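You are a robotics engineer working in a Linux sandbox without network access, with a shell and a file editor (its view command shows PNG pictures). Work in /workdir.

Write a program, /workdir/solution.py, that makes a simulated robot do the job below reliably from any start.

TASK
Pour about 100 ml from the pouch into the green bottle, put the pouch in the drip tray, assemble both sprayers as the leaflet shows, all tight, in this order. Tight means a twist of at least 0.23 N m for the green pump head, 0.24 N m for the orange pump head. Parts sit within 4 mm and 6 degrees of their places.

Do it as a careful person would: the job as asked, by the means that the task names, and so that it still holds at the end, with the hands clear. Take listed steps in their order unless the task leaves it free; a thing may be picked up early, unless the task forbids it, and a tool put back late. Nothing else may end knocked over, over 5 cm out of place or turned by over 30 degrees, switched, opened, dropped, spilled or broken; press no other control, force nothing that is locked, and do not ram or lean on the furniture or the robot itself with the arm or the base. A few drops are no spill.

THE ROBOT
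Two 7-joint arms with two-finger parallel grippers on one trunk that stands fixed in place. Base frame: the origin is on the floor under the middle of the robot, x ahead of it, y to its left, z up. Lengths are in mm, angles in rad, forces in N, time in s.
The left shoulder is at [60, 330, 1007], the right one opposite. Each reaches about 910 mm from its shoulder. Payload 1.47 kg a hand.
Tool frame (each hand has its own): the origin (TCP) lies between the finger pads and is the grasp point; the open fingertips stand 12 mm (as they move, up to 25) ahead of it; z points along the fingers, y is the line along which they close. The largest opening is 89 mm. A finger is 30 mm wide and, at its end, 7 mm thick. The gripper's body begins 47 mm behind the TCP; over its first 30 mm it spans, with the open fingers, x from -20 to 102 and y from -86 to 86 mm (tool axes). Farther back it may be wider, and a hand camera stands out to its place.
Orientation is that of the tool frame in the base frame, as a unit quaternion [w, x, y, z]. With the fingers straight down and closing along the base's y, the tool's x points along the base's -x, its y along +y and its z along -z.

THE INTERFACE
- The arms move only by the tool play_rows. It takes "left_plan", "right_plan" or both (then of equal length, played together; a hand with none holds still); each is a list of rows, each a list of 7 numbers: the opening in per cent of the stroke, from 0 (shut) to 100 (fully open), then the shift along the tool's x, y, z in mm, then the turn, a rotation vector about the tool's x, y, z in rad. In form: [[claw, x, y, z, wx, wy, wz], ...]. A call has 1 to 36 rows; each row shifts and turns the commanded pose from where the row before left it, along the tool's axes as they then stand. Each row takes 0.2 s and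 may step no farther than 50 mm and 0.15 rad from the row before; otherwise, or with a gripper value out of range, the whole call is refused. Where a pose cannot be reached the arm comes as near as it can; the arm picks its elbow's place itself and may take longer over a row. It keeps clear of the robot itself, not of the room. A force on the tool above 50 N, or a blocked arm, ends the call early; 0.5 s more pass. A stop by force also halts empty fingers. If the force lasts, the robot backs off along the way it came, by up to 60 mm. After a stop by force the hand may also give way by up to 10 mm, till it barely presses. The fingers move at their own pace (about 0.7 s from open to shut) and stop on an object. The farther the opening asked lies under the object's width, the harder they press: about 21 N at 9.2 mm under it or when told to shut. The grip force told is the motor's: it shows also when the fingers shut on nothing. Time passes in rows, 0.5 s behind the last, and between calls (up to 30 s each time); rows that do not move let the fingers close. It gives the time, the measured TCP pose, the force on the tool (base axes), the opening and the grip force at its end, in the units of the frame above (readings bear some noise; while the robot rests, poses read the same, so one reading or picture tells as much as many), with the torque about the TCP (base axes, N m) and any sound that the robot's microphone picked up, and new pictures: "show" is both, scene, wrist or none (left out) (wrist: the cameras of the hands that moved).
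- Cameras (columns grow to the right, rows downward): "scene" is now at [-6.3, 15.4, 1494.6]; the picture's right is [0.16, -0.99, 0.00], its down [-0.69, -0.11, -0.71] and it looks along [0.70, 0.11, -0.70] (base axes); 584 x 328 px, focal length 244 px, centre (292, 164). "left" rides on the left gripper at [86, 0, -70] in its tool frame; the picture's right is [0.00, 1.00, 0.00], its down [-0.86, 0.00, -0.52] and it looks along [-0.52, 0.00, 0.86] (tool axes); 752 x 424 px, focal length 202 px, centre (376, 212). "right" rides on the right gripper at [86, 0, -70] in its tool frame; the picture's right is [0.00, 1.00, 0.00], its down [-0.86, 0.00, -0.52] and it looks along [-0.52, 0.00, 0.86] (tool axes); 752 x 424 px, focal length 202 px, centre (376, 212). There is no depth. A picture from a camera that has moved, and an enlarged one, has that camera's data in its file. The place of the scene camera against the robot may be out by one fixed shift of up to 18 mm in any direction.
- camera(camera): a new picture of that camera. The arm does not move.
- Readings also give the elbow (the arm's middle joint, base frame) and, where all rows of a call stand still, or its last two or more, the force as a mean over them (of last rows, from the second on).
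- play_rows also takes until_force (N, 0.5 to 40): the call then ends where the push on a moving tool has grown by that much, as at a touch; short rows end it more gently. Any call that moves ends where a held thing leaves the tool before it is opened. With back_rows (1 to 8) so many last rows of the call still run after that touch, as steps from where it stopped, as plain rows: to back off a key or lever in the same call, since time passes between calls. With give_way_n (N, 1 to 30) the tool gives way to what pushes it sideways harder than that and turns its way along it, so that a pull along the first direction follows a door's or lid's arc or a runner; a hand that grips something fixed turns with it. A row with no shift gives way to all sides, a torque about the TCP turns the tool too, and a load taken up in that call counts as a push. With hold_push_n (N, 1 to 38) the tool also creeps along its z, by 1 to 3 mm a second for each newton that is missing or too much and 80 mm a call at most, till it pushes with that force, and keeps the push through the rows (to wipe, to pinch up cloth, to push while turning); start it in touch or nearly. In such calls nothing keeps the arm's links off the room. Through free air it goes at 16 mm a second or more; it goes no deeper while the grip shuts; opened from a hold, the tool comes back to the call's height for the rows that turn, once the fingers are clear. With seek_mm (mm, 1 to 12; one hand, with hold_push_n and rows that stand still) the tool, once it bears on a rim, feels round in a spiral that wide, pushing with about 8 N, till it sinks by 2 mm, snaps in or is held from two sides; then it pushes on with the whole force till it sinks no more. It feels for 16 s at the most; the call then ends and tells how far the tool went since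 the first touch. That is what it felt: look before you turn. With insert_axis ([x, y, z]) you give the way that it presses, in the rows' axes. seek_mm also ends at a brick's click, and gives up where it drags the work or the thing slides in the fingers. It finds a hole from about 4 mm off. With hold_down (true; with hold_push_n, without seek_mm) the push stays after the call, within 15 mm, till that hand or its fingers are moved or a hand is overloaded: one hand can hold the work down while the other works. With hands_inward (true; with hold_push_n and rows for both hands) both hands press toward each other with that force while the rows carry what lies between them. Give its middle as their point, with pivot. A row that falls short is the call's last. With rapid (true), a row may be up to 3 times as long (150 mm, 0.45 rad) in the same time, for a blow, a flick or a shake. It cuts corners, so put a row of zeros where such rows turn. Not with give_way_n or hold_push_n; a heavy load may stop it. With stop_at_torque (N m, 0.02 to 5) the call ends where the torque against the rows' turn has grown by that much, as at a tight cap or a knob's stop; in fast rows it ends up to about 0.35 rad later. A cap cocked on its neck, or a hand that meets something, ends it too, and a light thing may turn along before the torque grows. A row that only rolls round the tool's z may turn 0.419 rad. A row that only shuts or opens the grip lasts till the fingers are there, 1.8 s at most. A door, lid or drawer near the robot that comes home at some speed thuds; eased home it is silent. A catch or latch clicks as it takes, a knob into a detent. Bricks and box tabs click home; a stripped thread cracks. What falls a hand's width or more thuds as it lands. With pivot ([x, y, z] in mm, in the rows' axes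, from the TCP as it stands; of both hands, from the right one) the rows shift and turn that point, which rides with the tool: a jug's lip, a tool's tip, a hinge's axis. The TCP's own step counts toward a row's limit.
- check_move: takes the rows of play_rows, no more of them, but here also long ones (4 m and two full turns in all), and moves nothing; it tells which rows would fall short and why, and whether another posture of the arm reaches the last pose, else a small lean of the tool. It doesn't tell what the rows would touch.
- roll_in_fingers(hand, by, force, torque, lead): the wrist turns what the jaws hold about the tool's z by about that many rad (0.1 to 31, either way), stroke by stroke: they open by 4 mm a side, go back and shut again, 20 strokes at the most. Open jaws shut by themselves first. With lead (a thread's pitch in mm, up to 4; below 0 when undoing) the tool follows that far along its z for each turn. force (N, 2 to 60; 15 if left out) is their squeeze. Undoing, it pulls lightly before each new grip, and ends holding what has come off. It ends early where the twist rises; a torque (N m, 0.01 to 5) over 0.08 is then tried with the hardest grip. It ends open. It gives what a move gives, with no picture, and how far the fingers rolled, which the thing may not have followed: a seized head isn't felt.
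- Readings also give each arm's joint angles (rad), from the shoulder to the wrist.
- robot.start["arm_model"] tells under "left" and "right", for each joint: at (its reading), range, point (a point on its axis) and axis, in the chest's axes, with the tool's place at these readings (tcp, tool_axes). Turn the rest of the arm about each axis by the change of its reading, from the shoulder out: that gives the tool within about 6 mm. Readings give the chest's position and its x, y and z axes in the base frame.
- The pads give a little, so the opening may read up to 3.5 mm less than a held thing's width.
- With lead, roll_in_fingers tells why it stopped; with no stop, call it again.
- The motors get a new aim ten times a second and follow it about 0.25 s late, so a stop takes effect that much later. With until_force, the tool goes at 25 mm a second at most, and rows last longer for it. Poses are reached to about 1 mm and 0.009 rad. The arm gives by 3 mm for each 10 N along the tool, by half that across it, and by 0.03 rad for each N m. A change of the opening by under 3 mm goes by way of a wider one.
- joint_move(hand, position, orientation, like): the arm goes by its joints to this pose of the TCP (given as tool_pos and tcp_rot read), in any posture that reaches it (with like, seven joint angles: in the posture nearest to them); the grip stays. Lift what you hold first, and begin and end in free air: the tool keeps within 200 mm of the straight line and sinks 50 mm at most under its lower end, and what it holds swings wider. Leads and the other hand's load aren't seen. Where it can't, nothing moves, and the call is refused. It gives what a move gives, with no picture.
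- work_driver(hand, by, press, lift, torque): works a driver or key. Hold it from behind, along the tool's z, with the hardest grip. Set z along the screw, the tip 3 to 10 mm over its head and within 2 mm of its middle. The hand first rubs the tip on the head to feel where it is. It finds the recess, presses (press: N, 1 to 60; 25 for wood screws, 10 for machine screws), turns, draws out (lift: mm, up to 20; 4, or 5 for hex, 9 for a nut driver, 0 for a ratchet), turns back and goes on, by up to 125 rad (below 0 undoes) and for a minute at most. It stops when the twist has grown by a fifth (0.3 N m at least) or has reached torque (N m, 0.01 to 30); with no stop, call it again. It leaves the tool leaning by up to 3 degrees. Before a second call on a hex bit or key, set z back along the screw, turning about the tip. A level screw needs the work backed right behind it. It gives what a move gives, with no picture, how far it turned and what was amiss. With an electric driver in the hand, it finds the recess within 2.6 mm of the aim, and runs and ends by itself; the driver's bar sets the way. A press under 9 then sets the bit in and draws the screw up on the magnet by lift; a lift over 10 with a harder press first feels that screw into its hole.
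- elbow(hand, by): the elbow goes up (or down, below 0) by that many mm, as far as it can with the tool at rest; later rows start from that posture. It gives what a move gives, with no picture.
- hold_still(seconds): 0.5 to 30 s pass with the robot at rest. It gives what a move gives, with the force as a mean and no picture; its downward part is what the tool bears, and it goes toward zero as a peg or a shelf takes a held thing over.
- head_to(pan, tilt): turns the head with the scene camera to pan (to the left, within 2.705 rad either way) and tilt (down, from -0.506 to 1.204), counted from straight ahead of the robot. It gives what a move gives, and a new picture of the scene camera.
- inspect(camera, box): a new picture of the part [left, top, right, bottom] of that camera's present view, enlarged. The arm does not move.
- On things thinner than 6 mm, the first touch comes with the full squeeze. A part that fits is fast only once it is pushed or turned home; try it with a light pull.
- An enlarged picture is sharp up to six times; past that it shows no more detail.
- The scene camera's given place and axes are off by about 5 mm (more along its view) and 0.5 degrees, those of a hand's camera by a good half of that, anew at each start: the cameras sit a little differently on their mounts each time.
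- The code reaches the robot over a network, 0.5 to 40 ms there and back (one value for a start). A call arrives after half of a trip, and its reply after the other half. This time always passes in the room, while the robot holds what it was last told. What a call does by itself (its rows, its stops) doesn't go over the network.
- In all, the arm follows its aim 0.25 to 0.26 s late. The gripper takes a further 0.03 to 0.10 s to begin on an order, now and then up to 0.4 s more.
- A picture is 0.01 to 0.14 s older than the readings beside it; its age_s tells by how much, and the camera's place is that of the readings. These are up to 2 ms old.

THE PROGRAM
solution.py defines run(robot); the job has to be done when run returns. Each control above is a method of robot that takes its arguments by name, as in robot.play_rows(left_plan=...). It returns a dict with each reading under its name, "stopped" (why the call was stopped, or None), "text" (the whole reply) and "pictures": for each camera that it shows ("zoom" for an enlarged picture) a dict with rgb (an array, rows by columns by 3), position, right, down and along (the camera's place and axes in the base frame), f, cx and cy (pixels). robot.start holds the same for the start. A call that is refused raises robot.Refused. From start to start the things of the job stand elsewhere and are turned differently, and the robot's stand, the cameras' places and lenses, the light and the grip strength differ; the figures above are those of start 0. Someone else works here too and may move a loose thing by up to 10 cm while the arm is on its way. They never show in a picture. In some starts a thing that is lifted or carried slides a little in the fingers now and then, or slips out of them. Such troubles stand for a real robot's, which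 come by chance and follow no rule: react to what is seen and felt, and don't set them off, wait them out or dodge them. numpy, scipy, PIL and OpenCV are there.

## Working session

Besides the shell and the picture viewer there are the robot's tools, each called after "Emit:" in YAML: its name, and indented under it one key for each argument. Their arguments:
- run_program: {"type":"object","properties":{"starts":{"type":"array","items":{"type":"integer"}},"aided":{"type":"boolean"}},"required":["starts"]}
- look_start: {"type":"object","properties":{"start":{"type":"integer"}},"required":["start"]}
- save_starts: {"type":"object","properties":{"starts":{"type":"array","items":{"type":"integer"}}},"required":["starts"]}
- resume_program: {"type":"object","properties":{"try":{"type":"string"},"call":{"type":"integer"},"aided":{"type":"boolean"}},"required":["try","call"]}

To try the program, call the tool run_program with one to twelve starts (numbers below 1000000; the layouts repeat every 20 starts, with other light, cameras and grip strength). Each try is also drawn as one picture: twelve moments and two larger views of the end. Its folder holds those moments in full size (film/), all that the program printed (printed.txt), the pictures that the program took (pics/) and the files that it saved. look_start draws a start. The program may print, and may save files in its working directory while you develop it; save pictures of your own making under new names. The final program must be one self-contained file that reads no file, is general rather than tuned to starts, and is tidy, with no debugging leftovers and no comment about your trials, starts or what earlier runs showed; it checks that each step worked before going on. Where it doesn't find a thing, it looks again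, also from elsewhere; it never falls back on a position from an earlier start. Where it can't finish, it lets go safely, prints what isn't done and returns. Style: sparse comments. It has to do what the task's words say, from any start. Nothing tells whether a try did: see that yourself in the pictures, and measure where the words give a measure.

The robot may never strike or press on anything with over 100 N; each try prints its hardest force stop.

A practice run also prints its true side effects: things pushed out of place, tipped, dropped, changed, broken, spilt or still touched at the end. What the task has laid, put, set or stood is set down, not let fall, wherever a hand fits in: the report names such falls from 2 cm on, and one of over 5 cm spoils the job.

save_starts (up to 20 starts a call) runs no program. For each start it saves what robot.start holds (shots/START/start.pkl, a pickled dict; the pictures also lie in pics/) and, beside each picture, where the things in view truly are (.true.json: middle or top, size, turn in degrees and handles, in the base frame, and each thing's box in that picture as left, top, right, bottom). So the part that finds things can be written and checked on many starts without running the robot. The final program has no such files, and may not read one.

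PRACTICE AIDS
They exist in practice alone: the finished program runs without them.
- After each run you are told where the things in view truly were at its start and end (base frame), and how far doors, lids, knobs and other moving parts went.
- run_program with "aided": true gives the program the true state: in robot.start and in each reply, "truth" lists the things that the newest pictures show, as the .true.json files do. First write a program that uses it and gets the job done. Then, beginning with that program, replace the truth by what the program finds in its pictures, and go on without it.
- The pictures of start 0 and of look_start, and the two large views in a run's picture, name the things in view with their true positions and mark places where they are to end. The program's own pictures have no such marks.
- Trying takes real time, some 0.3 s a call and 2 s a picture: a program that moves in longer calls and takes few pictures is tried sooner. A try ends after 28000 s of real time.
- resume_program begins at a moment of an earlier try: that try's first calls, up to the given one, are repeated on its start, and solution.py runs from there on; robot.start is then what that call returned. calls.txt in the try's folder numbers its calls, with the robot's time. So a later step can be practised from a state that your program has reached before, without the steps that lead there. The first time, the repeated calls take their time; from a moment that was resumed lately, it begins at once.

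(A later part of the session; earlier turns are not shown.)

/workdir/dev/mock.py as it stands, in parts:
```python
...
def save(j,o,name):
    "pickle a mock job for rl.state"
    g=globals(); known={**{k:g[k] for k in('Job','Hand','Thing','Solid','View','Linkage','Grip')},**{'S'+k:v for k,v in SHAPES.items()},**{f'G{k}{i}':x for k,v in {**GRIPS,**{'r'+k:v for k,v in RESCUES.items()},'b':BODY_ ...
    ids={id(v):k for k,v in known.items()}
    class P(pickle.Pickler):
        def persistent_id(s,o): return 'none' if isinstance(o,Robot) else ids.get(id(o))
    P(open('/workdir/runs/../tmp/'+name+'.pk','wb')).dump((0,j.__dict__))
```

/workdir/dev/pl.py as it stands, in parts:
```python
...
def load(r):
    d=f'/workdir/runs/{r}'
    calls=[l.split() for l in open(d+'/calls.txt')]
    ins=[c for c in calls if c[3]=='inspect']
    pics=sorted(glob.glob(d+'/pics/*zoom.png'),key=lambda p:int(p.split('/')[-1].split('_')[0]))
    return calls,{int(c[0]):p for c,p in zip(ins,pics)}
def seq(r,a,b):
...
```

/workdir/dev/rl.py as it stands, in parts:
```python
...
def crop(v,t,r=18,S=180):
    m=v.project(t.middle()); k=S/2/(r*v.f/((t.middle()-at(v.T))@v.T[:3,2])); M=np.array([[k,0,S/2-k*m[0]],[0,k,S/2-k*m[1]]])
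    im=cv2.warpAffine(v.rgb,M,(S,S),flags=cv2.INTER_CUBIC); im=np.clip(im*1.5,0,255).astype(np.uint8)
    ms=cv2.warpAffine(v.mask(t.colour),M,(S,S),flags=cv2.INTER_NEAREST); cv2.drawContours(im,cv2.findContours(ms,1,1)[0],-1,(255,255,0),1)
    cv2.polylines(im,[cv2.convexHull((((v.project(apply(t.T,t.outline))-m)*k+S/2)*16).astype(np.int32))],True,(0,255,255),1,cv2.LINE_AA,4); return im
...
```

View /tmp/levels.png

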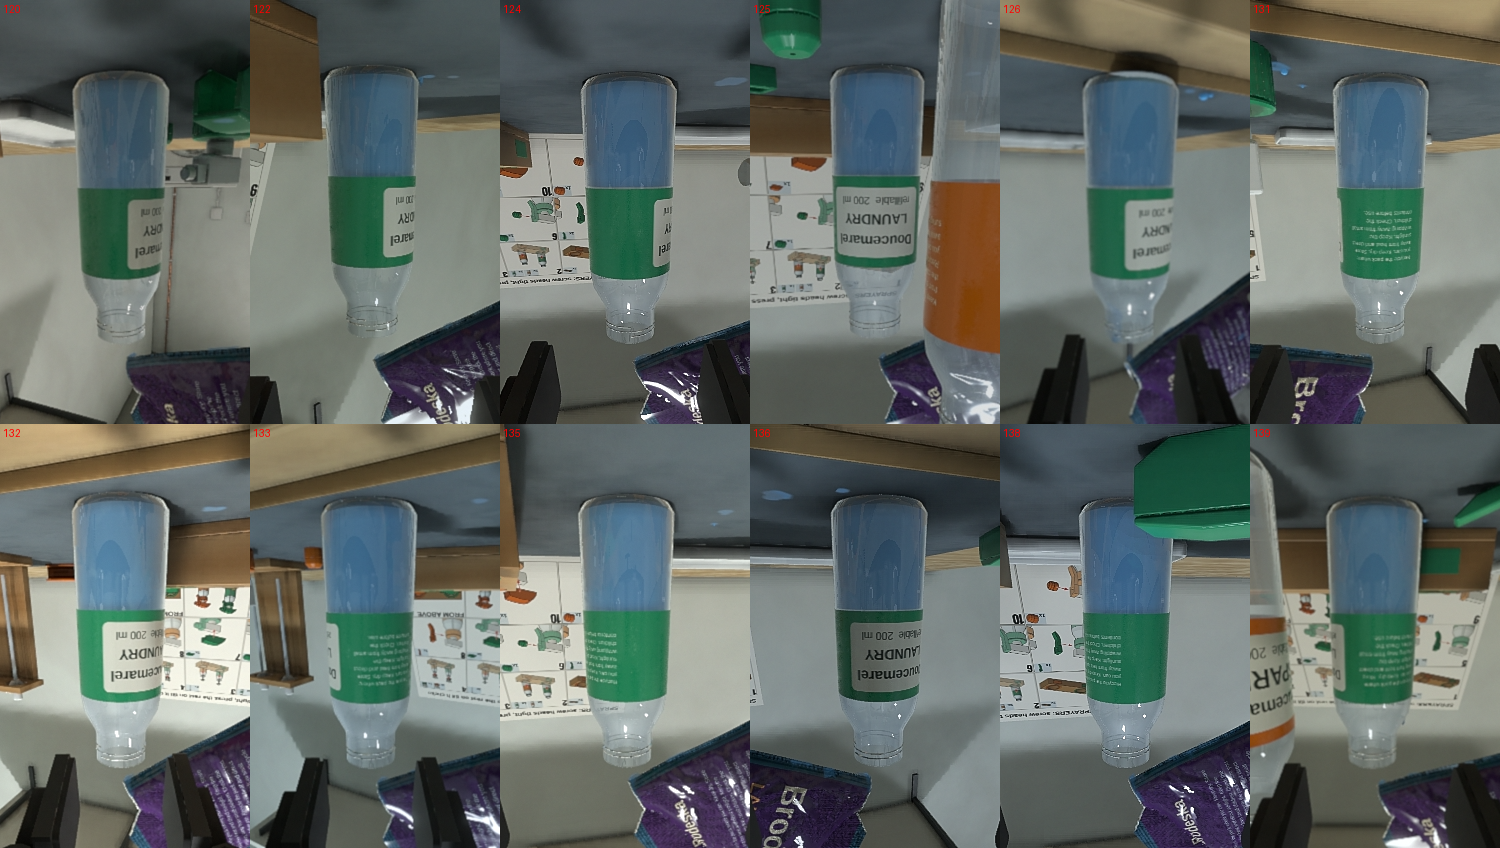

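```bash
cd /workdir/dev; cat src/70_grips.py
```

```text
# ---------------------------------------------------------------- handling

DOWN = np.diag([1.0, -1.0, -1.0])


class Grip:
    """The tool's pose in a thing's frame. Only a grip that `fits` leaves the thing free to be used."""

    def __init__(self, T, width, bias=0.0, fits=False, spare=16, leeway=4, entry=None):
        self.T, self.width, self.bias, self.fits, self.leeway = T, width, bias, fits, leeway
        self.opening = min(width + spare, STROKE)
        self.entry = backed(T, 45) if entry is None else entry

    def strokes(self, poses, moves):
        """Key poses to go in on a thing at each of the poses and then to move it."""
        return legs(poses @ self.entry, *(move @ poses @ self.T for move in (np.eye(4), *moves)))


def pinch(point, width, yaw, tilt, bite, floor=-np.inf, fallen=0):
    """The tool pose whose fingertips, or their lower corners, reach just past a point."""
    R = rot(rad(yaw) * Z) @ rot(-rad(fallen + tilt) * Y) @ DOWN
    aside = np.clip(np.sin(rad(2 * tilt)) / 0.7, -1, 1) * max(15 - bite, 0)
    T = pose(point + aside * R[:, 0] - (tip(width) - bite) * R[:, 2], R)
    lowest = apply(T, [[-15, 0, tip(width)], [15, 0, tip(width)]])[:, 2].min()
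    return shifted(T, max(floor - lowest, 0) * Z)


def pinches(point, width, yaws, tilts, bite, floor=-np.inf, **options):
    return [Grip(pinch(point, width, yaw, tilt, bite, floor), width, abs(tilt) / 60 + width / 30, **options)
            for yaw in yaws for tilt in sorted({*tilts, *np.negative(tilts)})]


def rescues(point, width, yaws, falls, bite):
    return [Grip(pinch(point, width, yaw, tilt, bite, fallen=fallen), width, abs(tilt) / 25 + width / 30)
            for yaw in yaws for fallen in falls for tilt in (0, 25, -25)]


def pouch_grip(x, z, tilt, roll, width, bias, fits):
    T = pose([x, 0, z], rot(-rad(tilt) * Y) @ DOWN @ rot(rad(roll) * Z))
    return Grip(T, width, bias, fits, spare=50, leeway=9, entry=backed(T, 75))


def stand_grip(yaw, side):
    R = rot(rad(yaw) * Z) @ axes(unit(-Y - 0.01 * Z), side * X)
    T = pose([0, -7, 157.5] - tip(8) * R[:, 2], R)
    return Grip(T, 8, abs(yaw) / 60, True, spare=30, entry=backed(T, 55))


def holder_grip(x, yaw, tilt):
    T = pinch([x, 0, 20], 22, yaw, tilt, 10)
    return Grip(T, 18, abs(tilt - 30) / 30, True, spare=22, entry=shifted(T, 50 * Z))


ACROSS, ALONG = (0, 180), (90, 270)
GRIPS = {
    "pouch": [pouch_grip(-27, 91, 85, 0, 43, 0, True), pouch_grip(-28, 96, 70, 180, 42, 0.5, True),
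              pouch_grip(-28, 110, 70, 180, 40, 1.2, True)]
    + [pouch_grip(x, z, tilt, roll, width, 2, False) for roll in (0, 180) for x, z, tilt, width in (
        (-10, 212, 0, 18), (-45, 205, 20, 15), (22, 200, -25, 18), (-32, 190, 70, 22), (32, 190, -70, 22))],
    "stand": [stand_grip(yaw, side) for yaw in (0, 20, -20, 40, -40) for side in (1, -1)]
    + [Grip(pinch(157 * Z, 52, yaw, 0, 22), 52, 6, True, spare=36) for yaw in ACROSS],
    "holder": [holder_grip(x, yaw, tilt) for x in (-109, 109) for yaw in ALONG for tilt in (25, 35, 45)],
    "bottle": pinches([0, 0, 140], 33.6, [0], (0, 20, 40, 55), 8, 132, fits=True, spare=20),
    "tube": pinches([0, 0, 150], 13, [0], (0, 20, 35), 5, 145.5, fits=True),
    "head": pinches([0, 0, 44], 16, ACROSS, [0], 9, fits=True) + pinches([0, 0, 44], 16, ACROSS, (25, 50), 9, 26)
    + pinches([10, 0, 43], 64, ALONG, (0, 30, 55), 5),
    "trigger": pinches([-30, 0, 6], 19, [180], [0], 3, fits=True) + pinches([-21, 0, 6], 19, ACROSS, (20, 40), 3)
    + pinches([-11, 0, 6], 19, ACROSS, [0], 3) + pinches([0, 0, 6], 63, ALONG, (0, 15, 30, 45), 3),
    "nozzle": pinches([0, 0, 10], 18, [0], [0], 4, fits=True) + pinches([0, 0, 18], 18, [0], [90], 5, fits=True)
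    + pinches([0, 0, 8], 18, [0], (20, 40), 4)
    + [Grip(pinch([x * side, 0, z], 18, 0, tilt * side, 15), 18, 2)
       for x, z, tilt in ((-9, -6, 135), (-14, 18, 45)) for side in (-1, 1)],
    "hood": pinches([0, 0, 14], 23, ACROSS, (0, 20), 4, fits=True)
    + pinches([0, 0, 13], 23, ACROSS, [40], 5) + pinches([0, 0, 9], 60, ALONG, (0, 25, 45), 4),
}
RESCUES = {  # grips for a thing that has fallen over, from which the other hand can take it
    "bottle": rescues([0, 0, 60], 52, [0], (90, -90), 8),
    "tube": rescues([0, 0, 95], 6, [0], (85, -85), 5),
    "head": rescues([0, 0, 11], 42, ALONG, (111, -111), 8) + rescues([0, 0, 11], 42, ACROSS, (90, -90), 8),
    "trigger": rescues([8, 0, 3], 13, ACROSS, [180], 4) + rescues([0, 0, 6], 63, ALONG, (90, -90), 4),
    "hood": rescues([0, 0, 3], 23, ACROSS, [180], 3) + rescues([0, 0, 9], 60, ALONG, (90, -90, 180), 5),
}
BODY_GRIPS = [Grip(pinch([0, 0, 86], 52, 0, tilt, 12), 52, spare=28) for tilt in (84, -57)]
HOODED_GRIPS = pinches([-2, 0, 47], 23, ACROSS, [0], 6)
HEAD_GRIPS = [Grip(pinch([-6, 0, 44], 16, 180, tilt, 9, 26), 16, abs(tilt) / 40) for tilt in (0, -20, -40)]
NIPS = {  # a part's width, and points at which it can be pinched when it lies in an awkward place
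    "head": (16, [(-16, 0, 44), (0, 0, 44), (18, 0, 44)]),
    "hood": (23, [(-22, 0, 12), (-15, 0, 17), (0, 0, 18), (15, 0, 18), (24, 0, 17)]),
    "trigger": (16, [(-26, 0, 6), (-17, 0, 6), (22, 0, 6)]),
    "nozzle": (18, [(0, 0, 9)]),
}
ROLLING_NIPS = {"bottle": (52, np.outer([25, 60, 95], Z)), "tube": (6, np.outer([20, 50, 80, 105], Z)),
                "head": (42, [11 * Z]), "nozzle": (18, [8 * Z])}


def options(hands, grips):
    return list(itertools.product(hands, grips))


def grips_for(thing):
    return GRIPS[thing.kind] + RESCUES.get(thing.kind, []) * bool(lean(thing.T) > 0.7)


def lifting(thing):
    return [pose(Z * (152 if thing.shape.perch else 45))]


class Use:
    """Ways (rows of a thing's key poses) that would do a job, with a bias for each hand and way.

    `helper` may give the pose that the other hand has to take with each way.
    """

    def __init__(self, cell, thing, ways, bias=0.0, near=(), skip=(), any_grip=False, lets_go=True):
        self.ways, self.near, self.skip = ways, near, [thing, *skip]
        self.any_grip, self.lets_go, self.helper = any_grip, lets_go, None
        balls = thing.shape.balls
        room = clearance(apply(between(ways, 20, 0.3), balls[:, :3]), balls[:, 3],
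                         FURNITURE + cell.screens(*near, *self.skip)).min(1)
        self.bias = {hand: bias + np.where(room > 3, 1 - room / ROOMY, np.inf) for hand in cell.hands}

    def task(self, hand, grip, held, alone):
        strokes, balls, bias = self.ways @ held, hand_balls(grip.opening), self.bias[hand]
        if self.helper is not None:
            room = clearance(apply(inv(self.helper) @ strokes[:, -1], balls[:, :3]), balls[:, 3], hand_solids(30))
            bias = np.where((room > 3) & (strokes[:, -1, 2, 2] > -0.3), bias, np.inf)
        if self.lets_go:
            strokes = np.concatenate([strokes, strokes[:, -1:] @ inv(grip.T) @ grip.entry], 1)
        return strokes, Space(hand, self.near, self.skip, alone), balls, bias

    def costs(self, hand, grip):
        if not (grip.fits or self.any_grip):
            return np.full(len(self.ways), np.inf)
        return hand.rate(*self.task(hand, grip, grip.T, True), enough=3, least=4)[0]

    def begin(self, hand):
        """Carry the load to the start of the best way, and give that way."""
        hand.other.park()
        best = hand.begin(*self.task(hand, hand.grip, inv(hand.hold), False), least=0)
        hand.exit = hand.aim
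        return self.ways[best]


def lowering(poses, height=45):
    return legs(shifted(poses, height * Z), shifted(poses, 6 * Z))


class Handler(Cell):
    """Picks things up and sets them down."""

    stand_home = None

    def reach(self, hand, grip, thing, poses, moves, near=(), alone=True):
        """Cost of gripping the thing at each of the poses and moving it."""
        strokes = grip.strokes((poses[:, None] @ thing.shape.spins).reshape(-1, 4, 4), moves)
        bias = np.where(strokes[:, 1, 2, 2] < 0, grip.bias, np.inf)
        space = Space(hand, near, thing.family(), alone)
        costs = hand.rate(strokes, space, hand_balls(grip.opening), bias, enough=np.inf)[0]
        return costs.reshape(len(poses), -1).min(1)

    def holds(self, thing):
        """The cost of each hand and grip that can pick the thing up."""
        costs = {choice: self.reach(*choice, thing, thing.T[None], lifting(thing))[0]
                 for choice in options(self.hands, grips_for(thing))}
        return {choice: cost for choice, cost in costs.items() if np.isfinite(cost)}

    def nips(self, thing):
        """Likewise for the best grips that are off centre or askew."""
        rolls = thing.kind in ROLLING_NIPS and abs(thing.T[2, 2]) < 0.7
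        if not rolls and thing.kind not in NIPS:
            return {}
        width, points = (ROLLING_NIPS if rolls else NIPS)[thing.kind]
        up = thing.T[2, :3] if lean(thing.T) > 0.7 else Z
        point, edge, yaw, roll, tilt = map(np.array, zip(*itertools.product(
            points, (-9, 0, 9), rad(range(0, 360, 15)), rad([-10, 0, 10]), rad(range(-70, 71, 10)))))
        T = (pose(point, axes(up, Z if rolls else X)) @ upright(0 * Z, yaw) @ turn(np.outer(roll, X))
             @ turn(np.outer(tilt, Y)) @ pose(np.outer(edge, X) + (tip(width) - 4) * Z, DOWN))
        askew = np.abs(np.sin(yaw)) * (rolls or not thing.shape.is_round)
        bias = np.where(askew < 0.55, 4 * askew, np.inf) + 9 * np.abs(roll)
        bias += (np.abs(edge) + np.abs(point[:, 0])) / 25 + self.whim(len(T))
        strokes, found = Grip(T, width).strokes(thing.T, lifting(thing)), {}
        for hand in self.hands:
            costs = hand.rate(strokes, Space(hand, alone=True), hand_balls(width + 32), bias, 20, 2.5)[0]
            if np.isfinite(costs.min()):
                found[hand, Grip(T[costs.argmin()], width + 6, spare=26, leeway=13)] = costs.min()
        return found

    def make_way(self, thing):
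        """Lift the emptied tube stand aside if that lets a hand get at the thing, and give the holds then."""
        stand, present = self.stand, self.stand.T

        def choices(T):
            stand.T = T
            count, stand.T = len(self.holds(thing)), present
            return count

        if thing is stand or not all(tube.parent for tube in self.tubes) or not choices(None):
            return {}
        poses = shifted(present, np.mgrid[-100:1:50, -240:241:40, :1].reshape(3, -1).T)
        grounds = np.array([[self.ground(corner) for corner in apply(T, prism(42, (-58, 0), (58, 0)))] for T in poses])
        poses[:, 2, 3] = grounds[:, 0]
        poses = poses[(np.ptp(grounds, axis=1) == 0) & (np.abs(poses[:, 1, 3]) < 540)]
        counts = np.array([choices(T) for T in poses])
        if counts.any():
            self.stand_home = present if self.stand_home is None else self.stand_home
            bias = -20 * counts / counts.max() - norm(at(poses) - at(self.holder.T)) / 100
            self.bring(stand, Use(self, stand, lowering(poses), bias))
        return self.holds(thing)

    def access(self, thing):
        return self.holds(thing) or self.make_way(thing) or self.nips(thing)

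    def seize(self, hand, grip, thing, moves=(), near=()):
        swept = np.vstack([hand_balls(width) for width in np.linspace(hand.width, grip.opening, 5)])
        if Space(hand).gap(apply(hand.T, swept[:, :3]), swept[:, 3]) < 8:
            hand.park()
        hand.jaws(grip.opening)
        poses = thing.T @ thing.shape.spins
        thing.T = poses[hand.begin(grip.strokes(poses, moves), Space(hand, near, thing.family()),
                                   hand.balls(), enough=np.inf, least=1)]
        if not thing.parent and not self.carrier(thing):
            self.confirm(hand, thing)
            hand.other.park()
        hand.clasp(thing, grip)

    def hold_on(self, choices, thing, moves=(), near=(), alone=False):
        """Grip a seated thing with the best of these hands and grips."""
        costs = [self.reach(*choice, thing, thing.T[None], moves, near, alone)[0] for choice in choices]
        hand, grip = choices[np.argmin(costs)]
        if alone:
            hand.other.park()
        self.seize(hand, grip, thing, moves, near)
        return hand

    def pick(self, hand, grip, thing):
        if hand.load is not thing:
            hand.other.park()
            self.seize(hand, grip, thing, lifting(thing))
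            hand.load, hand.origin, hand.exit = thing, thing.T, lifting(thing)[0] @ hand.aim
            hand.withdraw()

    def offer(self, hand, use, *others):
        """Carry the load to the start of a way and examine it. Choose anew if it has swung in the fingers."""
        for _ in range(3):
            way, before = use.begin(hand), hand.hold
            views = [] if hand.load.kind == "tube" else self.examine(hand, *others)  # a tube is as white as the walls
            if norm(twist(before, hand.hold)) < 0.12:
                break
        for other in others:
            stiffness = SLIDING if other.kind == "head" else RESTING + NUDGE
            if not (views and self.refine(other, views, stiffness, least=0.35)):
                self.restudy(hand.other, other)
        return way

    def set_down(self, hand, use):
        thing = hand.load
        above, goal = self.offer(hand, use) if thing.kind in ("pouch", "bottle") else use.begin(hand)
        goal = shifted(goal, -6 * Z)
        hand.other.park()
        hand.settle(above @ inv(hand.hold))
        if not hand.feel(at(goal) - at(above) - 12 * Z, 2.5, step=2.5) or thing.T[2, 3] > goal[2, 3] + 12:
            raise Trouble(f"the {thing} does not come to rest where it should")
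        hand.load, thing.T = None, goal
        hand.let_go()

    def free_spots(self, thing, home, avoid=()):
        """Roomy places on the mat, those near home first."""
        grid = apply(self.mat.T, np.mgrid[-130:131:15, -400:401:20, 14:15].reshape(3, -1).T)
        grid = grid[grid[:, 0] > grid[:, 0].min() + (25 if thing is self.pouch else -1)]
        room = np.min([solid.distance(grid) - (35 if solid.extent()[2] > 35 else 0)
                       for solid in [*self.screens(thing), *self.tray.solids(), *avoid]], 0)
        far = np.min([norm((grid - hand.link.shoulder)[:, :2]) for hand in self.hands], 0)
        score = np.minimum(room, 70) - norm(grid[:, :2] - home) / 5 - np.maximum(far - 660, 0)
        score[room < 25] = -np.inf
        while np.isfinite(score.max()):
            spot = grid[score.argmax()]
            score[norm(grid - spot) < 45] = -np.inf
            yield spot

    def standing(self, thing, places):
        """The use of standing the thing upright in one of the first of these places."""
        poses = [thing.resting(attitudes((0 * X, 12)), spot, MAT) for spot in itertools.islice(places, 8)]
        if not poses:
            raise Trouble(f"there is no room for the {thing}")
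        return Use(self, thing, lowering(np.vstack(poses)), np.repeat(np.arange(len(poses)), 12), any_grip=True)

    def stepping_stone(self, thing, holds, worth):
        """With which of the holds the thing should be set down, and how, to get a better one."""
        choices = list(dict.fromkeys([*holds, *options(self.hands, grips_for(thing))]))
        now, later = np.array([(holds.get(choice, np.inf), worth(choice)) for choice in choices]).T
        orientations = thing.shape.stances
        if thing.wet or lean(thing.T) < 0.7 and thing.kind != "nozzle":
            orientations = orientations[orientations[:, 2, 2] > 0.9]
        best, plan = np.inf, None
        for count, spot in enumerate(itertools.islice(self.free_spots(thing, [590, thing.T[1, 3] / 4]), 30)):
            poses = thing.resting(orientations, spot, MAT)
            get, put = (np.array([self.reach(*choice, thing, shifted(poses, z * Z), lifting(thing))
                                  for choice in choices]) for z in (0, 6))
            get += 8 * (poses[:, 2, 2] < 0.9) + Use(self, thing, lowering(poses)).bias[self.hands[0]]
            onward = (get + later[:, None]).min(0)
            onward = np.minimum(onward, 15 + (get + (put + onward).min(1)[:, None]).min(0))
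            total = now[:, None] + put + onward
            i, j = np.unravel_index(total.argmin(), total.shape)
            stone = Use(self, thing, lowering(poses[j] @ thing.shape.spins), any_grip=True)
            if total[i, j] < best and np.isfinite(stone.costs(*choices[i]).min()):
                best, plan = total[i, j], (choices[i], stone)
            if best < 18 + 6 * count:
                break
        if not plan:
            raise Trouble(f"no hand can get hold of the {thing}")
        return plan

    def handing(self, thing, hand, grip, worth):
        """The cost of passing the thing on from this grip, the other hand's grip, and where they meet."""
        side = hand.side
        y, z, way, dip, roll = np.array(list(itertools.product(
            (-200, 0, 200), (930, 1070), rad([60, 90, 120]) * side, rad([0, 25, 50]), rad(range(0, 360, 30))))).T
        tools = (upright(np.c_[0 * y + 570, y, z], way) @ turn(np.outer(np.pi / 2 + dip, Y)) @ upright(0 * Z, roll))
        takers = sorted((g for g in GRIPS[thing.kind] if g.T[2, 2] < -0.9),
                        key=lambda g: min(worth((hand.other, g)), 12) + 9 * g.bias)
        for taker, spun in itertools.product(takers, thing.shape.spins[::3]):
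            balls, poses = hand_balls(taker.opening), tools @ inv(spun @ taker.T)
            room = min(clearance(apply(inv(grip.T) @ spun @ taker.T, balls[:, :3]), balls[:, 3], hand_solids(width))
                       for width in (grip.width, grip.opening))
            if room < 2.5:
                continue
            facing = -side * (poses @ grip.T)[:, 1, 2]
            bias = np.where(facing > 0.45, z / 100 + np.abs(y) / 200 - 9 + self.whim(len(y)), np.inf)
            for arm, held, T in ((hand, grip, poses), (hand.other, taker, poses @ spun)):
                bias = arm.rate(held.strokes(T, ()), Space(arm, skip=[thing], alone=True), hand_balls(held.opening),
                                bias, 60, 15)[0]
            if np.isfinite(bias.min()):
                return bias.min(), taker, Use(self, thing, poses[[bias.argmin()], None], any_grip=True)
        return np.inf, None, None

    def pass_on(self, hand, grip, meeting):
        thing, taker = hand.load, hand.other
        self.offer(hand, meeting)
        self.seize(taker, grip, thing)
        taker.load, taker.origin, taker.exit, hand.load = thing, hand.origin, None, None
        hand.let_go()

    def take(self, thing, use, then=None):
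        """Get the thing into a hand with a grip that suits the use, and if possible the next one."""
        @functools.cache
        def worth(choice):
            if choice[1] in RESCUES.get(thing.kind, ()):
                return 5 + self.handing(thing, *choice, worth)[0]
            return use.costs(*choice).min() + (min(then.costs(*choice).min(), 7) if then else 0)

        for _ in range(5):
            hand = self.carrier(thing)
            if not hand and thing.patches:
                self.study(thing)
            holds = {(hand, hand.grip): 0} if hand else self.access(thing)
            costs = [cost + worth(choice) for choice, cost in holds.items()] + self.whim(len(holds))
            if np.isfinite(costs).any():
                hand, grip = list(holds)[costs.argmin()]
                self.pick(hand, grip, thing)
                if grip not in RESCUES.get(thing.kind, ()):
                    return hand
                self.pass_on(hand, *self.handing(thing, hand, grip, worth)[1:])
                continue
            best = min(map(worth, options(self.hands, GRIPS[thing.kind])))
            if thing.shape.perch or thing is self.stand or not holds or np.isinf(best):
                break
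            (hand, grip), stone = self.stepping_stone(thing, holds, worth)
            self.pick(hand, grip, thing)
            self.set_down(hand, stone)
        raise Trouble(f"no hand can bring the {thing} to its place")

    def bring(self, thing, use):
        self.set_down(self.take(thing, use), use)

    def put_aside(self, thing, reserved):
        home = [600, np.copysign(270, thing.T[1, 3])]
        self.bring(thing, self.standing(thing, self.free_spots(thing, home, reserved)))

    def gather(self, reserved):
        """Fetch the parts that would be hard to get at once this space is filled."""
        for thing in self.loose():
            if thing.kind in NIPS:
                self.unseen = reserved
                stranded = not self.holds(thing)
                self.unseen = []
                if stranded and (self.holds(thing) or self.nips(thing)):
                    self.put_aside(thing, reserved)
```

```bash
cd /workdir/dev; cat src/50_hand.py
```

```text
# ---------------------------------------------------------------- moving an arm

NEAREST = 310  # the tool stays this far ahead of the trunk
TAPER = 4.8  # mm up the pouch for each mm that it gets thinner
TABLE_TOP = block([455, -900, TABLE - 60], [1250, 900, TABLE])
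FURNITURE = [block([965, -900, TABLE], [1250, 900, 1020]),  # the leaflet stands somewhere here
             block([-200, -490, 0], [215, 490, TABLE]), block([-200, -390, 0], [115, 390, 870]),
             block([-200, -200, 0], [110, 200, 1000]), post(60, 1000, 1400), post(110, 1400, 1600),
             block([500, -900, 1520], [1250, 900, 2000])]


class Space:
    """What a hand has to keep clear of. It may come close to the ground and to `near` things."""

    def __init__(self, hand, near=(), skip=(), alone=False):
        cell = hand.cell
        skip = [*skip, *(hand.load.family() if hand.load else [])]
        things = [thing for thing in cell.things if thing not in skip]
        near = [cell.mat, *near]
        self.close = [TABLE_TOP] + solids_of(thing for thing in things if thing in near)
        self.wide = FURNITURE + solids_of(thing for thing in things if thing not in near)
        self.wide += cell.unseen + ([] if alone else hand.other.solids())

    def gap(self, centres, radii):
        touch = clearance(centres, radii, self.close)
        return np.minimum(clearance(centres, radii, self.wide), np.where(touch < -0.3, touch + 2.3, ROOMY))


class Hand:
    def __init__(self, cell, name, start):
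        self.cell, self.name = cell, name
        self.side = 1 if name == "left" else -1
        self.link = Linkage(start["arm_model"][name], start["chest position"])
        self.other = self.load = self.hold = self.grip = self.origin = self.exit = None
        self.lens, self.mount, self.grey = start["pictures"][name], np.eye(4), None
        self.pixels = np.array(np.shape(self.lens["rgb"])[1::-1], float)
        self.read(start)
        self.aim, self.opening, self.clasped = self.T, self.width, self.width
        self.rest = np.array([0.5 * self.side, -0.3, 0, 1.85, 0, 1.4, 0])

    def read(self, reply):
        def reading(key):
            return np.array(reply[f"{self.name}_{key}"], float)

        self.T = pose(reading("tool_pos"), Rotation.from_quat(np.roll(reading("tcp_rot"), -1)).as_matrix())
        self.q = reading("joint angles") * self.link.signs
        self.width, self.torque = float(reading("width")), reading("torque")
        self.force = reading("mean force" if f"{self.name}_mean force" in reply else "force")
        if self.load:
            self.load.move(self.T @ self.hold)

    @property
    def level(self):
        """Whether the load has to be carried upright."""
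        return bool(self.load) and (self.load.wet or self.load is self.cell.stand)

    def check_load(self):
        """Tell from the opening whether the load is gone, or the pouch has slid down in the fingers."""
        thing, sunk = self.load, TAPER * (self.clasped - self.width)
        if self.width < self.grip.width / 3:
            self.load, self.aim = None, self.T
            raise Slipped(f"the {thing} slipped out of the fingers")
        if thing.kind == "pouch" and sunk > 20:
            self.clasped = self.width
            if lean(thing.T) < 0.85:
                held = shifted(inv(self.hold), sunk * Z)
                self.grip = Grip(held, self.width, spare=50, entry=backed(held, 75))
                self.hold, self.aim, self.exit = inv(held), self.T, shifted(self.T, sunk * Z)
                raise Trouble("the pouch has slid down in the fingers")

    def frame(self, T, points):
        """Where the camera shows the points with the tool at this pose, in shares of its picture."""
        d = apply(inv(T @ LENS @ self.mount), points)
        return ([self.lens["cx"], self.lens["cy"]] + self.lens["f"] * d[..., :2] / np.maximum(d[..., 2:], 1)) / self.pixels

    def solids(self):
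        return [s.moved(self.T) for s in hand_solids(self.width)] + self.link.solids(self.q)

    def balls(self):
        """Balls that cover the hand and its load, in the tool frame."""
        if not self.load:
            return hand_balls(self.width)
        extra = self.load.shape.balls
        return np.vstack([hand_balls(self.width), np.c_[apply(self.hold, extra[:, :3]), extra[:, 3]]])

    def rows(self, path):
        steps = inv(path[:-1]) @ path[1:]
        claw = np.full(len(steps), np.clip(self.opening / STROKE * 100, 0, 100))
        return np.column_stack([claw, at(steps), rotvec(steps[:, :3, :3])]).tolist()

    def play(self, *keys, step=40.0, angle=0.13, **options):
        """Move along straight legs through the key poses."""
        path = [self.aim]
        for key in keys:
            path += list(between(legs(path[-1], key), step, angle)[1:])
        for first in range(0, len(path) - 1, 36):
            part = np.array(path[first:first + 37])
            reply = self.cell.call("play_rows", **{f"{self.name}_plan": self.rows(part)}, **options)
            cut_short = reply["stopped"] or "out of reach" in reply["text"]
            self.aim = self.T if cut_short else part[-1]
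            if cut_short:
                break
        return reply

    def go(self, *keys, **options):
        reply = self.play(*keys, **options)
        if reply["stopped"]:
            raise Trouble(f"the {self.name} arm was stopped: {reply['stopped']}")
        if norm(at(self.T) - at(keys[-1])) > 8:
            self.aim = self.T
            raise NoWay(f"the {self.name} arm fell short")

    def settle(self, T):
        """Go to a pose in free air and take up what the arm falls short by."""
        self.go(T, step=15)
        if norm(at(T) - at(self.T)) > 1.3:
            self.cell.wait()
            self.aim = shifted(T, 0.8 * (at(self.T) - at(T)))
            self.go(T)

    def feel(self, shift, force, step=3.0):
        """Move slowly by this much at most, and tell whether the hand met something."""
        start = self.aim
        met = self.play(shifted(start, shift), step=step, until_force=force)["stopped"]
        self.aim = shifted(start, unit(shift) * (unit(shift) @ (at(self.aim) - at(start))))
        return bool(met)

    def jaws(self, opening):
        self.opening = float(np.clip(opening, 0, STROKE))
        return self.play(self.aim)

    def jump(self, q):
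        """Go to a posture by the joints, and tell whether the controller took the order."""
        T = self.link.tool(q)
        try:
            reply = self.cell.call(
                "joint_move", hand=self.name, position=at(T).tolist(), like=(q * self.link.signs).tolist(),
                orientation=np.roll(Rotation.from_matrix(T[:3, :3]).as_quat(), 1).tolist())
        except self.cell.robot.Refused:
            return False
        self.aim = self.T if reply["stopped"] else T
        if reply["stopped"]:
            raise Trouble(f"the {self.name} arm was stopped: {reply['stopped']}")
        return True

    def sweep(self, start, end):
        """Take the tool along a way that is straight in joint space.

        joint_move keeps to such a way only if it is short and the wrist isn't bent back.
        """
        path = self.link.tool(np.linspace(start, end, 13))
        way = at(path)
        if end[5] > UNBENT:
            bulge = norm(way - np.linspace(way[0], way[-1], 13)).max()
            hasty = self.load and norm(np.diff(way, axis=0)).sum() > 300
            if hasty or bulge > 150 or way[:, 2].min() < way[[0, -1], 2].min() - 35:
                self.sweep(start, (start + end) / 2)
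                self.sweep((start + end) / 2, end)
                return
            if self.jump(end):
                return
        rows = max(norm(np.diff(way, axis=0)).max() / 44, norm(twist(path[:-1], path[1:])).max() / 0.135)
        self.go(*self.link.tool(np.linspace(start, end, int(12 * rows) + 2)[1:]), step=49, angle=0.148)

    def rate(self, strokes, space, balls, bias=0.0, enough=6, least=2.0):
        """Cost of each stroke (a row of key poses), inf if it won't do, and its first posture.

        The likelier strokes are tried first, until enough of them are good.
        """
        centres, radii = balls[:, :3], balls[:, 3]
        slack = np.minimum(self.link.slack(strokes), strokes[..., 0, 3] - NEAREST).min(1)
        bias = bias + np.where(slack > 0, np.maximum(30 - slack, 0) / 30, np.inf)
        order = np.argsort(bias)[:np.isfinite(bias).sum()]
        costs, firsts = np.full(len(strokes), np.inf), np.zeros((len(strokes), 7))
        for k in range(0, len(order), 48):
            if np.isfinite(costs).sum() >= enough:
                break
            some = order[k:k + 48]
            some = some[space.gap(apply(strokes[some], centres), radii).min(1) > least]
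            if len(some) == 0:
                continue
            Q, comfort = self.link.postures(strokes[some, 0])
            i, j = np.nonzero(np.isfinite(comfort))
            if len(i) == 0:
                continue
            path = between(strokes[some], 12, 0.1)
            gap = space.gap(apply(path, centres), radii).min(1)[i]
            joints, sound = self.link.track(Q[i, j], between(strokes[some[i]], 50, 0.2))
            gap = np.minimum(gap, space.gap(*self.link.balls(joints)).min(1))
            comfort[i, j] += np.where(sound & (gap > least), 2 * (1 - gap / ROOMY) ** 2, np.inf)
            comfort += (0.1 + 0.3 * bool(self.load) + 0.6 * self.level) * np.abs(Q - self.q).max(-1)
            costs[some] = bias[some] + comfort.min(1)
            firsts[some] = Q[np.arange(len(some)), comfort.argmin(1)]
        return costs, firsts

    def begin(self, strokes, space, balls, bias=0.0, **options):
        """Travel to the start of the best of these strokes, and tell which it is."""
        costs, firsts = self.rate(strokes, space, balls, bias, **options)
        for best in np.argsort(costs)[:min(np.isfinite(costs).sum(), 5)]:
            with contextlib.suppress(NoWay):
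                self.travel(firsts[best])
                return best
        raise NoWay(f"the {self.name} arm has no room or reach")

    def stopovers(self, goal, scattered):
        """Postures through which a way from here to the goal may lead."""
        anchors = np.linspace(self.q, goal, 5)
        T = self.link.tool(anchors)
        inward = unit((self.link.shoulder - at(T)) * (X + Y))
        ends = [backed(T, 50), backed(T, 110)]
        ends += [shifted(T, up * Z + back * inward) for up, back in (
            (50, 0), (110, 30), (200, 80), (300, 160), (40, 130), (130, 230))]
        nod = rot(0.6 * np.cross(Z, T[:, :3, 2]))
        ends += [pose(at(T) + up * Z, nod @ T[:, :3, :3]) for up in (30, 130)]
        starts = np.tile(T, (len(ends), 1, 1))
        joints, sound = self.link.track(np.tile(anchors, (len(ends), 1)),
                                        between(legs(starts, np.vstack(ends)), 60, 1))
        direct = np.array([shifted(T[0], share * (at(T[-1]) - at(T[0])) + up * Z) for up in (30, 120)
                           for share in (0.2, 0.5, 0.8)])
        direct[:, :3, :3] = np.tile(T[1:4, :3, :3], (2, 1, 1))
        midway, comfort = self.link.postures(direct)
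        homes = [np.append(self.rest[:n], q[n:]) for q in (self.q, goal) for n in (4, 6)]
        nodes = np.vstack([joints[sound, -1], midway[np.isfinite(comfort)], homes, self.rest])
        seeds = CHANCE.choice(np.vstack([nodes, [self.q, goal] * 15]), scattered)
        extra = seeds + CHANCE.normal(size=seeds.shape) * [0.25, 0.2, 0.25, 0.2, 0.6, 0.5, 0.6]
        if self.level and scattered:
            T = self.link.tool(extra)
            righted = pose(at(T), rot(np.cross((T @ self.hold)[:, :3, 2], Z)) @ T[:, :3, :3])
            extra = self.link.track(extra, between(legs(T, righted), 60, 0.25))[0][:, -1]
        return np.vstack([nodes, np.clip(extra, self.link.low + 0.15, self.link.high - 0.15)])

    def route(self, goal, margin, scattered, nearest):
        """Postures that lead to the goal by joint moves with this much room, or None.

        The tool keeps ahead of `nearest`, and if that is over the table it also keeps low.
        """
        space, balls = Space(self), self.balls()
        solids = space.close + space.wide
        highest = 90 + max(self.T[2, 3], self.link.tool(goal)[2, 3], 900) if nearest > NEAREST else 2000

        def gaps(Q):
            T = self.link.tool(Q)
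            rows = [clearance(apply(T, balls[:, :3]), balls[:, 3], solids), T[:, 0, 3] - nearest,
                    clearance(*self.link.balls(Q), solids) + 8, highest - T[:, 2, 3]]
            return np.array(rows + [100 * (0.85 - lean(T @ self.hold))] if self.level else rows)

        def free(a, b):
            Q = np.linspace(a, b, int(np.abs(b - a) @ [40, 40, 30, 35, 20, 20, 8]) + 3)
            gap = gaps(Q)
            ramp = np.arange(len(Q)) * 0.7 - 1.5
            if (gap < np.minimum(margin, np.minimum(gap[:, :1] + ramp, gap[:, -1:] + ramp[::-1]))).any():
                return False
            if b[5] > UNBENT:
                return True
            path = self.link.tool(np.linspace(a, b, len(Q) // 8 + 3))
            joints, sound = self.link.track(a[None], path[None])
            return sound[0] and np.abs(joints[0, -1] - b)[3:].max() < 0.2

        if free(self.q, goal):
            return [goal]
        nodes = self.stopovers(goal, scattered)
        nodes = np.vstack([self.q, goal, nodes[gaps(nodes).min(0) > margin]])
        lengths = 0.7 + norm(nodes[:, None] - nodes)
        checked = set()
        while True:
            previous = csgraph.dijkstra(lengths, indices=1, return_predecessors=True)[1]
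            if previous[0] < 0:
                return None
            way = [0]
            while way[-1] != 1:
                way.append(previous[way[-1]])
            for a, b in zip(way, way[1:]):
                if (a, b) not in checked and not free(nodes[a], nodes[b]):
                    lengths[b, a] = 0
                    break
                checked.add((a, b))
            else:
                return list(nodes[way[1:]])

    def travel(self, goal):
        if np.abs(goal - self.q).max() < 0.1 and norm(at(self.link.tool(goal)) - at(self.T)) < 1.5:
            return
        efforts = [(18, 0), (10, 60), (6, 120), (5, 200), (5, 200)]
        bounds = [(550, 2), (490, 3)] * bool(self.load) + [(NEAREST, 5)]  # a load keeps away from the table's edge
        ways = (self.route(goal, *effort, nearest) for nearest, count in bounds for effort in efforts[:count])
        way = next(filter(None, ways), None)
        if way is None:
            raise NoWay(f"the {self.name} arm finds no way")
        for start, end in zip([self.q] + way, way):
            self.sweep(start, end)

    def park(self):
        if not self.grip:
            self.travel(self.rest)

    def clasp(self, thing, grip):
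        """Move in on the thing from close by and shut the fingers, which centres it between them."""
        target, self.exit, self.grip = thing.T @ grip.T, thing.T @ grip.entry, grip
        self.settle(self.exit)
        way = at(target) - at(self.exit)
        end = at(self.aim) + way
        while self.feel(end - at(self.aim), 5, step=5):
            arrived = (at(target) - at(self.T)) @ unit(way) < 3.5
            self.go(shifted(self.aim, -(1.2 if arrived else 7) * unit(way)))
            if arrived:
                break
            if self.opening < grip.opening:
                raise Trouble(f"the fingers met something on their way to the {thing}")
            self.jaws(grip.opening - 8)  # they may have caught on something beside it
        self.hold = pose(apply(inv(self.T), at(target)) * (X + Z)) @ inv(grip.T)
        self.jaws(0)
        self.clasped = self.width
        if abs(self.width - grip.width) > grip.leeway:
            raise Trouble(f"the fingers missed the {thing}")
        T = self.T @ self.hold
        thing.move(upright([*at(T)[:2], thing.T[2, 3]], bearing(T[:3, 0])) if thing.parent else T)

    def let_go(self):
        self.jaws(self.grip.opening)
        if norm(at(self.T) - at(self.aim)) > 2:  # the arm has given way
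            self.aim = self.T
        self.exit = self.aim @ inv(self.grip.T) @ self.grip.entry
        self.withdraw()

    def withdraw(self):
        """Leave close quarters by the way that the hand came in."""
        if self.grip and not self.load:
            if self.opening < self.grip.opening:
                self.jaws(self.grip.opening)
            self.grip = self.hold = None
        way_out, self.exit = self.exit, None
        if way_out is not None:
            self.go(way_out, step=15)
```

```bash
cd /workdir/dev; python3 - <<'E'
from pl import *
ends={120:227,122:285,124:284,125:259,126:302,131:336,132:505,133:301,135:342,136:280,138:257,139:268}
S=Image.new('RGB',(10*150,3*230))
for row,s in enumerate((120,132,138)):
    r=f'062_start{s}'; calls,P=load(r); ns=[n for n in sorted(P) if n<=ends[s]][-10:]
    tt={int(c[0]):float(c[1]) for c in calls}
    for k,n in enumerate(ns):
        im=Image.open(P[n]).convert('RGB').crop((376-75,30,376+75,260)); ImageDraw.Draw(im).text((3,3),f'{s} t={tt[n]:.1f}',fill='red'); S.paste(im,(k*150,row*230))
S.save('/tmp/levels.png')
seq('062_start120',195,230)
E
```

```text
P#195(+28,t258)[621, 20, 794]
 R0.8 h1.0 P#198(+28,t260)[621, 20, 794]
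 R0.9 h1.0 P#201(+28,t262)[621, 20, 794]
 R0.8 h1.0 P#204(+28,t264)[621, 20, 794]
 R0.9 h1.0 P#207(+28,t266)[621, 20, 794]
 R0.8 h1.0 P#210(+28,t267)[621, 20, 794]
 R0.8 h1.0 P#213(+29,t269)[621, 20, 794]
 R0.8 h1.0 P#216(+29,t271)[621, 20, 794]
 R0.9 h1.0 P#219(+29,t273)[621, 20, 794]
 h1.1 P#221(+29,t274)[621, 20, 794]
 h1.1 P#223(+29,t275)[621, 20, 794]
 R1.9 h2.5 h1.0 P#227(+29,t281)[621, 20, 794]
 h25.6 J2.8 J2.0
```

View /tmp/levels.png

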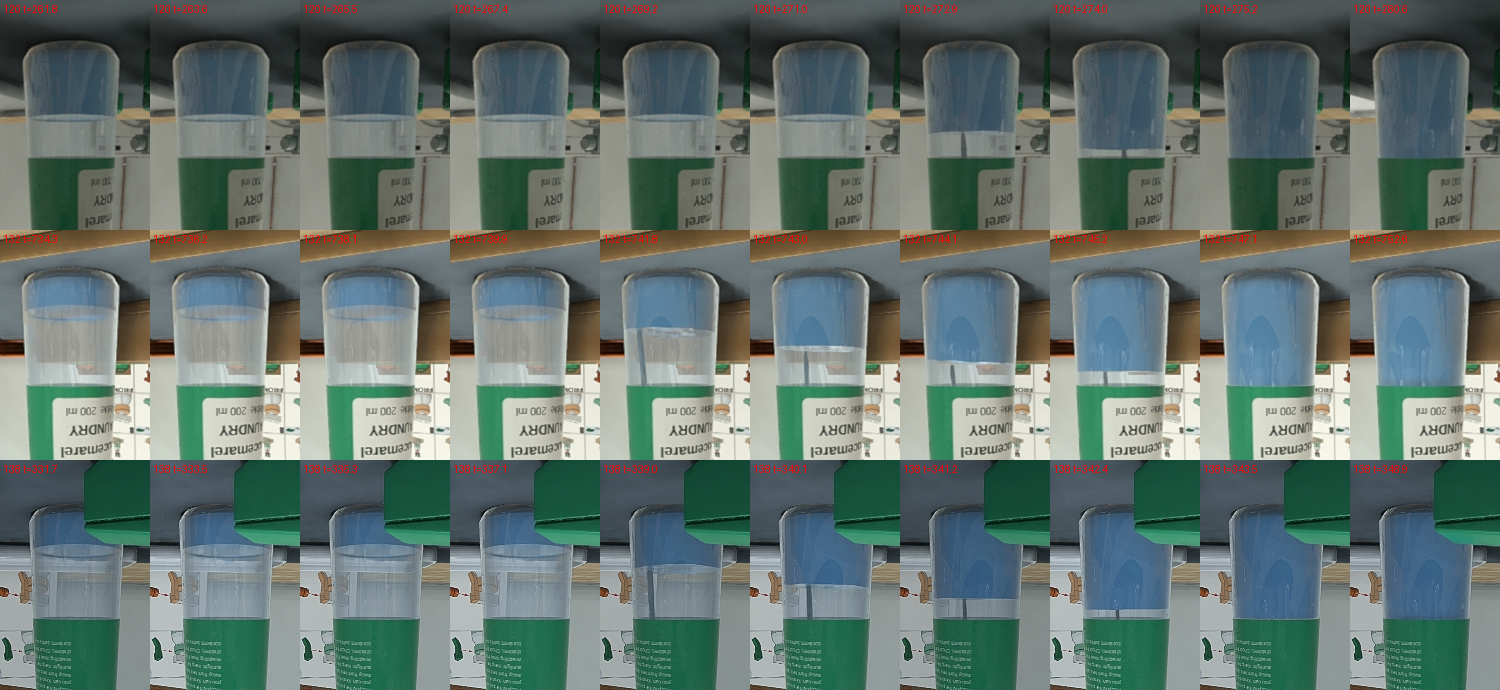

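```bash
cd /workdir/dev; sed -n 1,30p src/10_geom.py; cat src/30_views.py; ls; ls /workdir
```

```text
"""Fill the green bottle from the pouch, stow the pouch and assemble both sprayers.

Poses are 4x4 matrices in the base frame; lengths are in mm.
"""
import collections
import contextlib
import functools
import itertools

import cv2
import numpy as np
from scipy import ndimage, optimize
from scipy.sparse import csgraph
from scipy.spatial.transform import Rotation

X, Y, Z = np.eye(3)
rad = np.radians
CHANCE = np.random.default_rng(0)


class Trouble(Exception):
    """A step did not work out."""


class NoWay(Trouble):
    """An arm cannot get to a pose."""


class Slipped(Trouble):
    """A thing has left the fingers."""


# ---------------------------------------------------------------- pictures

COMPASS = heading(rad(np.arange(0, 360, 15)))[:, :2]
HUES = {  # from log red/green, log green/blue and log brightness, all against the mat
    "green": lambda a, b, light: (a < -0.3) & (b > 0.13),
    "orange": lambda a, b, light: (a + 0.3 * b > 0.66) & (b > 0.35) | (a > 0.36) & (b > 0.12) & (a > b + 0.08),
    "blue": lambda a, b, light: (a < -0.1) & (b < -0.05),
    "purple": lambda a, b, light: b - 0.15 * np.abs(a) < -0.15,
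    "white": lambda a, b, light: (np.abs(a - 0.06) < 0.09) & (np.abs(b - 0.05) < 0.1) & (light > 0.3),
    "wood": lambda a, b, light: (a > 0.12) & (b > 0.2),
}


def blocked(eye, points, solids):
    """Whether one of the solids, taken as a box, lies between the eye and each point."""
    if not solids:
        return np.zeros(np.broadcast_shapes(eye.shape, points.shape)[:-1], bool)
    into = inv(np.array([solid.T for solid in solids]))
    half = np.array([solid.half + solid.radius * (X + Y) for solid in solids])
    a, b = (np.tensordot(p, into[:, :3, :3], (-1, -1)) + at(into) for p in (eye, points))
    step = 1 / (b - a + 1e-9)
    first, last = (-a * step - half * np.abs(step)).max(-1), (-a * step + half * np.abs(step)).min(-1)
    return (np.maximum(first, 0) < np.minimum(last, 1)).any(-1)


class View:
    """A picture from a hand's camera, with the solids that may hide things in it."""

    def __init__(self, picture, hand, screens):
        self.rgb = np.ascontiguousarray(picture["rgb"], np.uint8)
        self.given = pose(picture["position"], axes(np.array(picture["along"]), np.array(picture["right"])))
        self.f, self.centre = picture["f"], np.array([picture["cx"], picture["cy"]]) - 0.5
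        self.size = np.array(self.rgb.shape[1::-1])
        self.hand, self.screens = hand, screens
        self.found = {}

    @property
    def T(self):
        return self.given @ self.hand.mount

    def project(self, points):
        T = self.T
        d = (points - at(T)) @ T[:3, :3]
        return self.centre + self.f * d[..., :2] / np.maximum(d[..., 2:], 1)

    def rays(self, pixels):
        d = (pixels - self.centre) / self.f
        return unit(np.concatenate([d, np.ones_like(d[..., :1])], -1)) @ self.T[:3, :3].T

    def frames(self, pixels):
        return ((pixels > 2) & (pixels < self.size - 3)).all(-1)

    def sample(self, image, points):
        """Values of an image like this one at points in space, nan where it doesn't show them."""
        pixels = self.project(points)
        u, v = np.moveaxis(np.clip(pixels.round(), 0, self.size - 1).astype(int), -1, 0)
        values = image[v, u].astype(float)
        values[~self.frames(pixels)] = np.nan
        return values

    def mask(self, hue):
        smooth = cv2.GaussianBlur(self.rgb.astype(np.float32), (0, 0), 0.9)
        r, g, b = cv2.split(np.log((smooth + 4) / (self.hand.grey + 4).astype(np.float32)))
        return HUES[hue](r - g, g - b, g).astype(np.uint8)

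    def blobs(self, hue):
        """For each blob of this colour, how far it reaches in each direction of the compass."""
        if hue not in self.found:
            contours = cv2.findContours(self.mask(hue), cv2.RETR_LIST, cv2.CHAIN_APPROX_SIMPLE)[0]
            self.found[hue] = np.reshape([(c[:, 0] @ COMPASS.T).max(0) + 1 for c in contours
                                          if cv2.contourArea(c, True) < -8], (-1, len(COMPASS)))
        return self.found[hue]


def mismatch(a, b, pixels):
    """By how many pixels the rays through matched points of two views miss each other."""
    u, v, base = a.rays(pixels[:, :2]), b.rays(pixels[:, 2:]), at(b.T) - at(a.T)
    return np.cross(u, v) @ base / np.hypot(norm(np.cross(base, v)) / a.f, norm(np.cross(base, u)) / b.f)


def calibrate(views, hands):
    """Find how each camera sits on its mount, from details that several pictures share."""
    sift, matcher = cv2.SIFT_create(900, contrastThreshold=0.02), cv2.BFMatcher()
    details = [(view, *sift.detectAndCompute(cv2.cvtColor(view.rgb, cv2.COLOR_RGB2GRAY), None))
               for view in views]
    pairs = []
    for (a, spots_a, keys_a), (b, spots_b, keys_b) in itertools.combinations(details, 2):
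        if min(len(spots_a), len(spots_b)) > 5 and norm(at(a.T) - at(b.T)) > 80:
            same = np.reshape([spots_a[m.queryIdx].pt + spots_b[m.trainIdx].pt
                               for m, n in matcher.knnMatch(keys_a, keys_b, 2)
                               if m.distance < 0.7 * n.distance], (-1, 4)) - 0.25
            sound = np.abs(mismatch(a, b, same)) < 0.025 * min(a.f, b.f)
            if sound.sum() > max(8, len(same) / 2):
                pairs.append((a, b, same[sound]))

    def misses(offsets):
        for hand, offset in zip(hands, offsets.reshape(-1, 6)):
            hand.mount = pose(offset[:3], rot(offset[3:] / 500))
        return np.concatenate([offsets / 15] + [mismatch(*pair) for pair in pairs])

    offsets = np.zeros(6 * len(hands))
    for pixels in (3, 0.6):
        offsets = optimize.least_squares(misses, offsets, loss="cauchy", f_scale=pixels, xtol=1e-3).x
    misses(offsets)
_t.py
base0.py
e1.py
e2.py
e3.py
e4.py
e5.py
e6.py
e7.py
e8.py
ed.py
ex.py
exp_err.py
exp_slide.py
hook.py
kin0.py
load.py
log.txt
mc.py
mcs.sh
meas.py
mk.sh
mk_old.sh
mock.py
mocks.sh
modes.py
mont.py
mq.sh
ortho.py
pl.py
rl.py
src
src_old
t1.py
t2.py
t_cal.py
t_cal2.py
t_cloud.py
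t_col.py
t_col2.py
t_cov.py
t_ex.py
t_ex2.py
t_fit.py
t_lip.py
t_lv.py
t_mask.py
t_ov.py
t_ov2.py
t_pv.py
t_s2.py
t_st.py
t_sur.py
tr.py
x
__pycache__
data
dev
dr.py
last.sh
lg.sh
lq.sh
pics
py
runs
shots
sm.sh
sn.py
solution.py
start0
tm.sh
tmp
tq.py
truth_all.py
```

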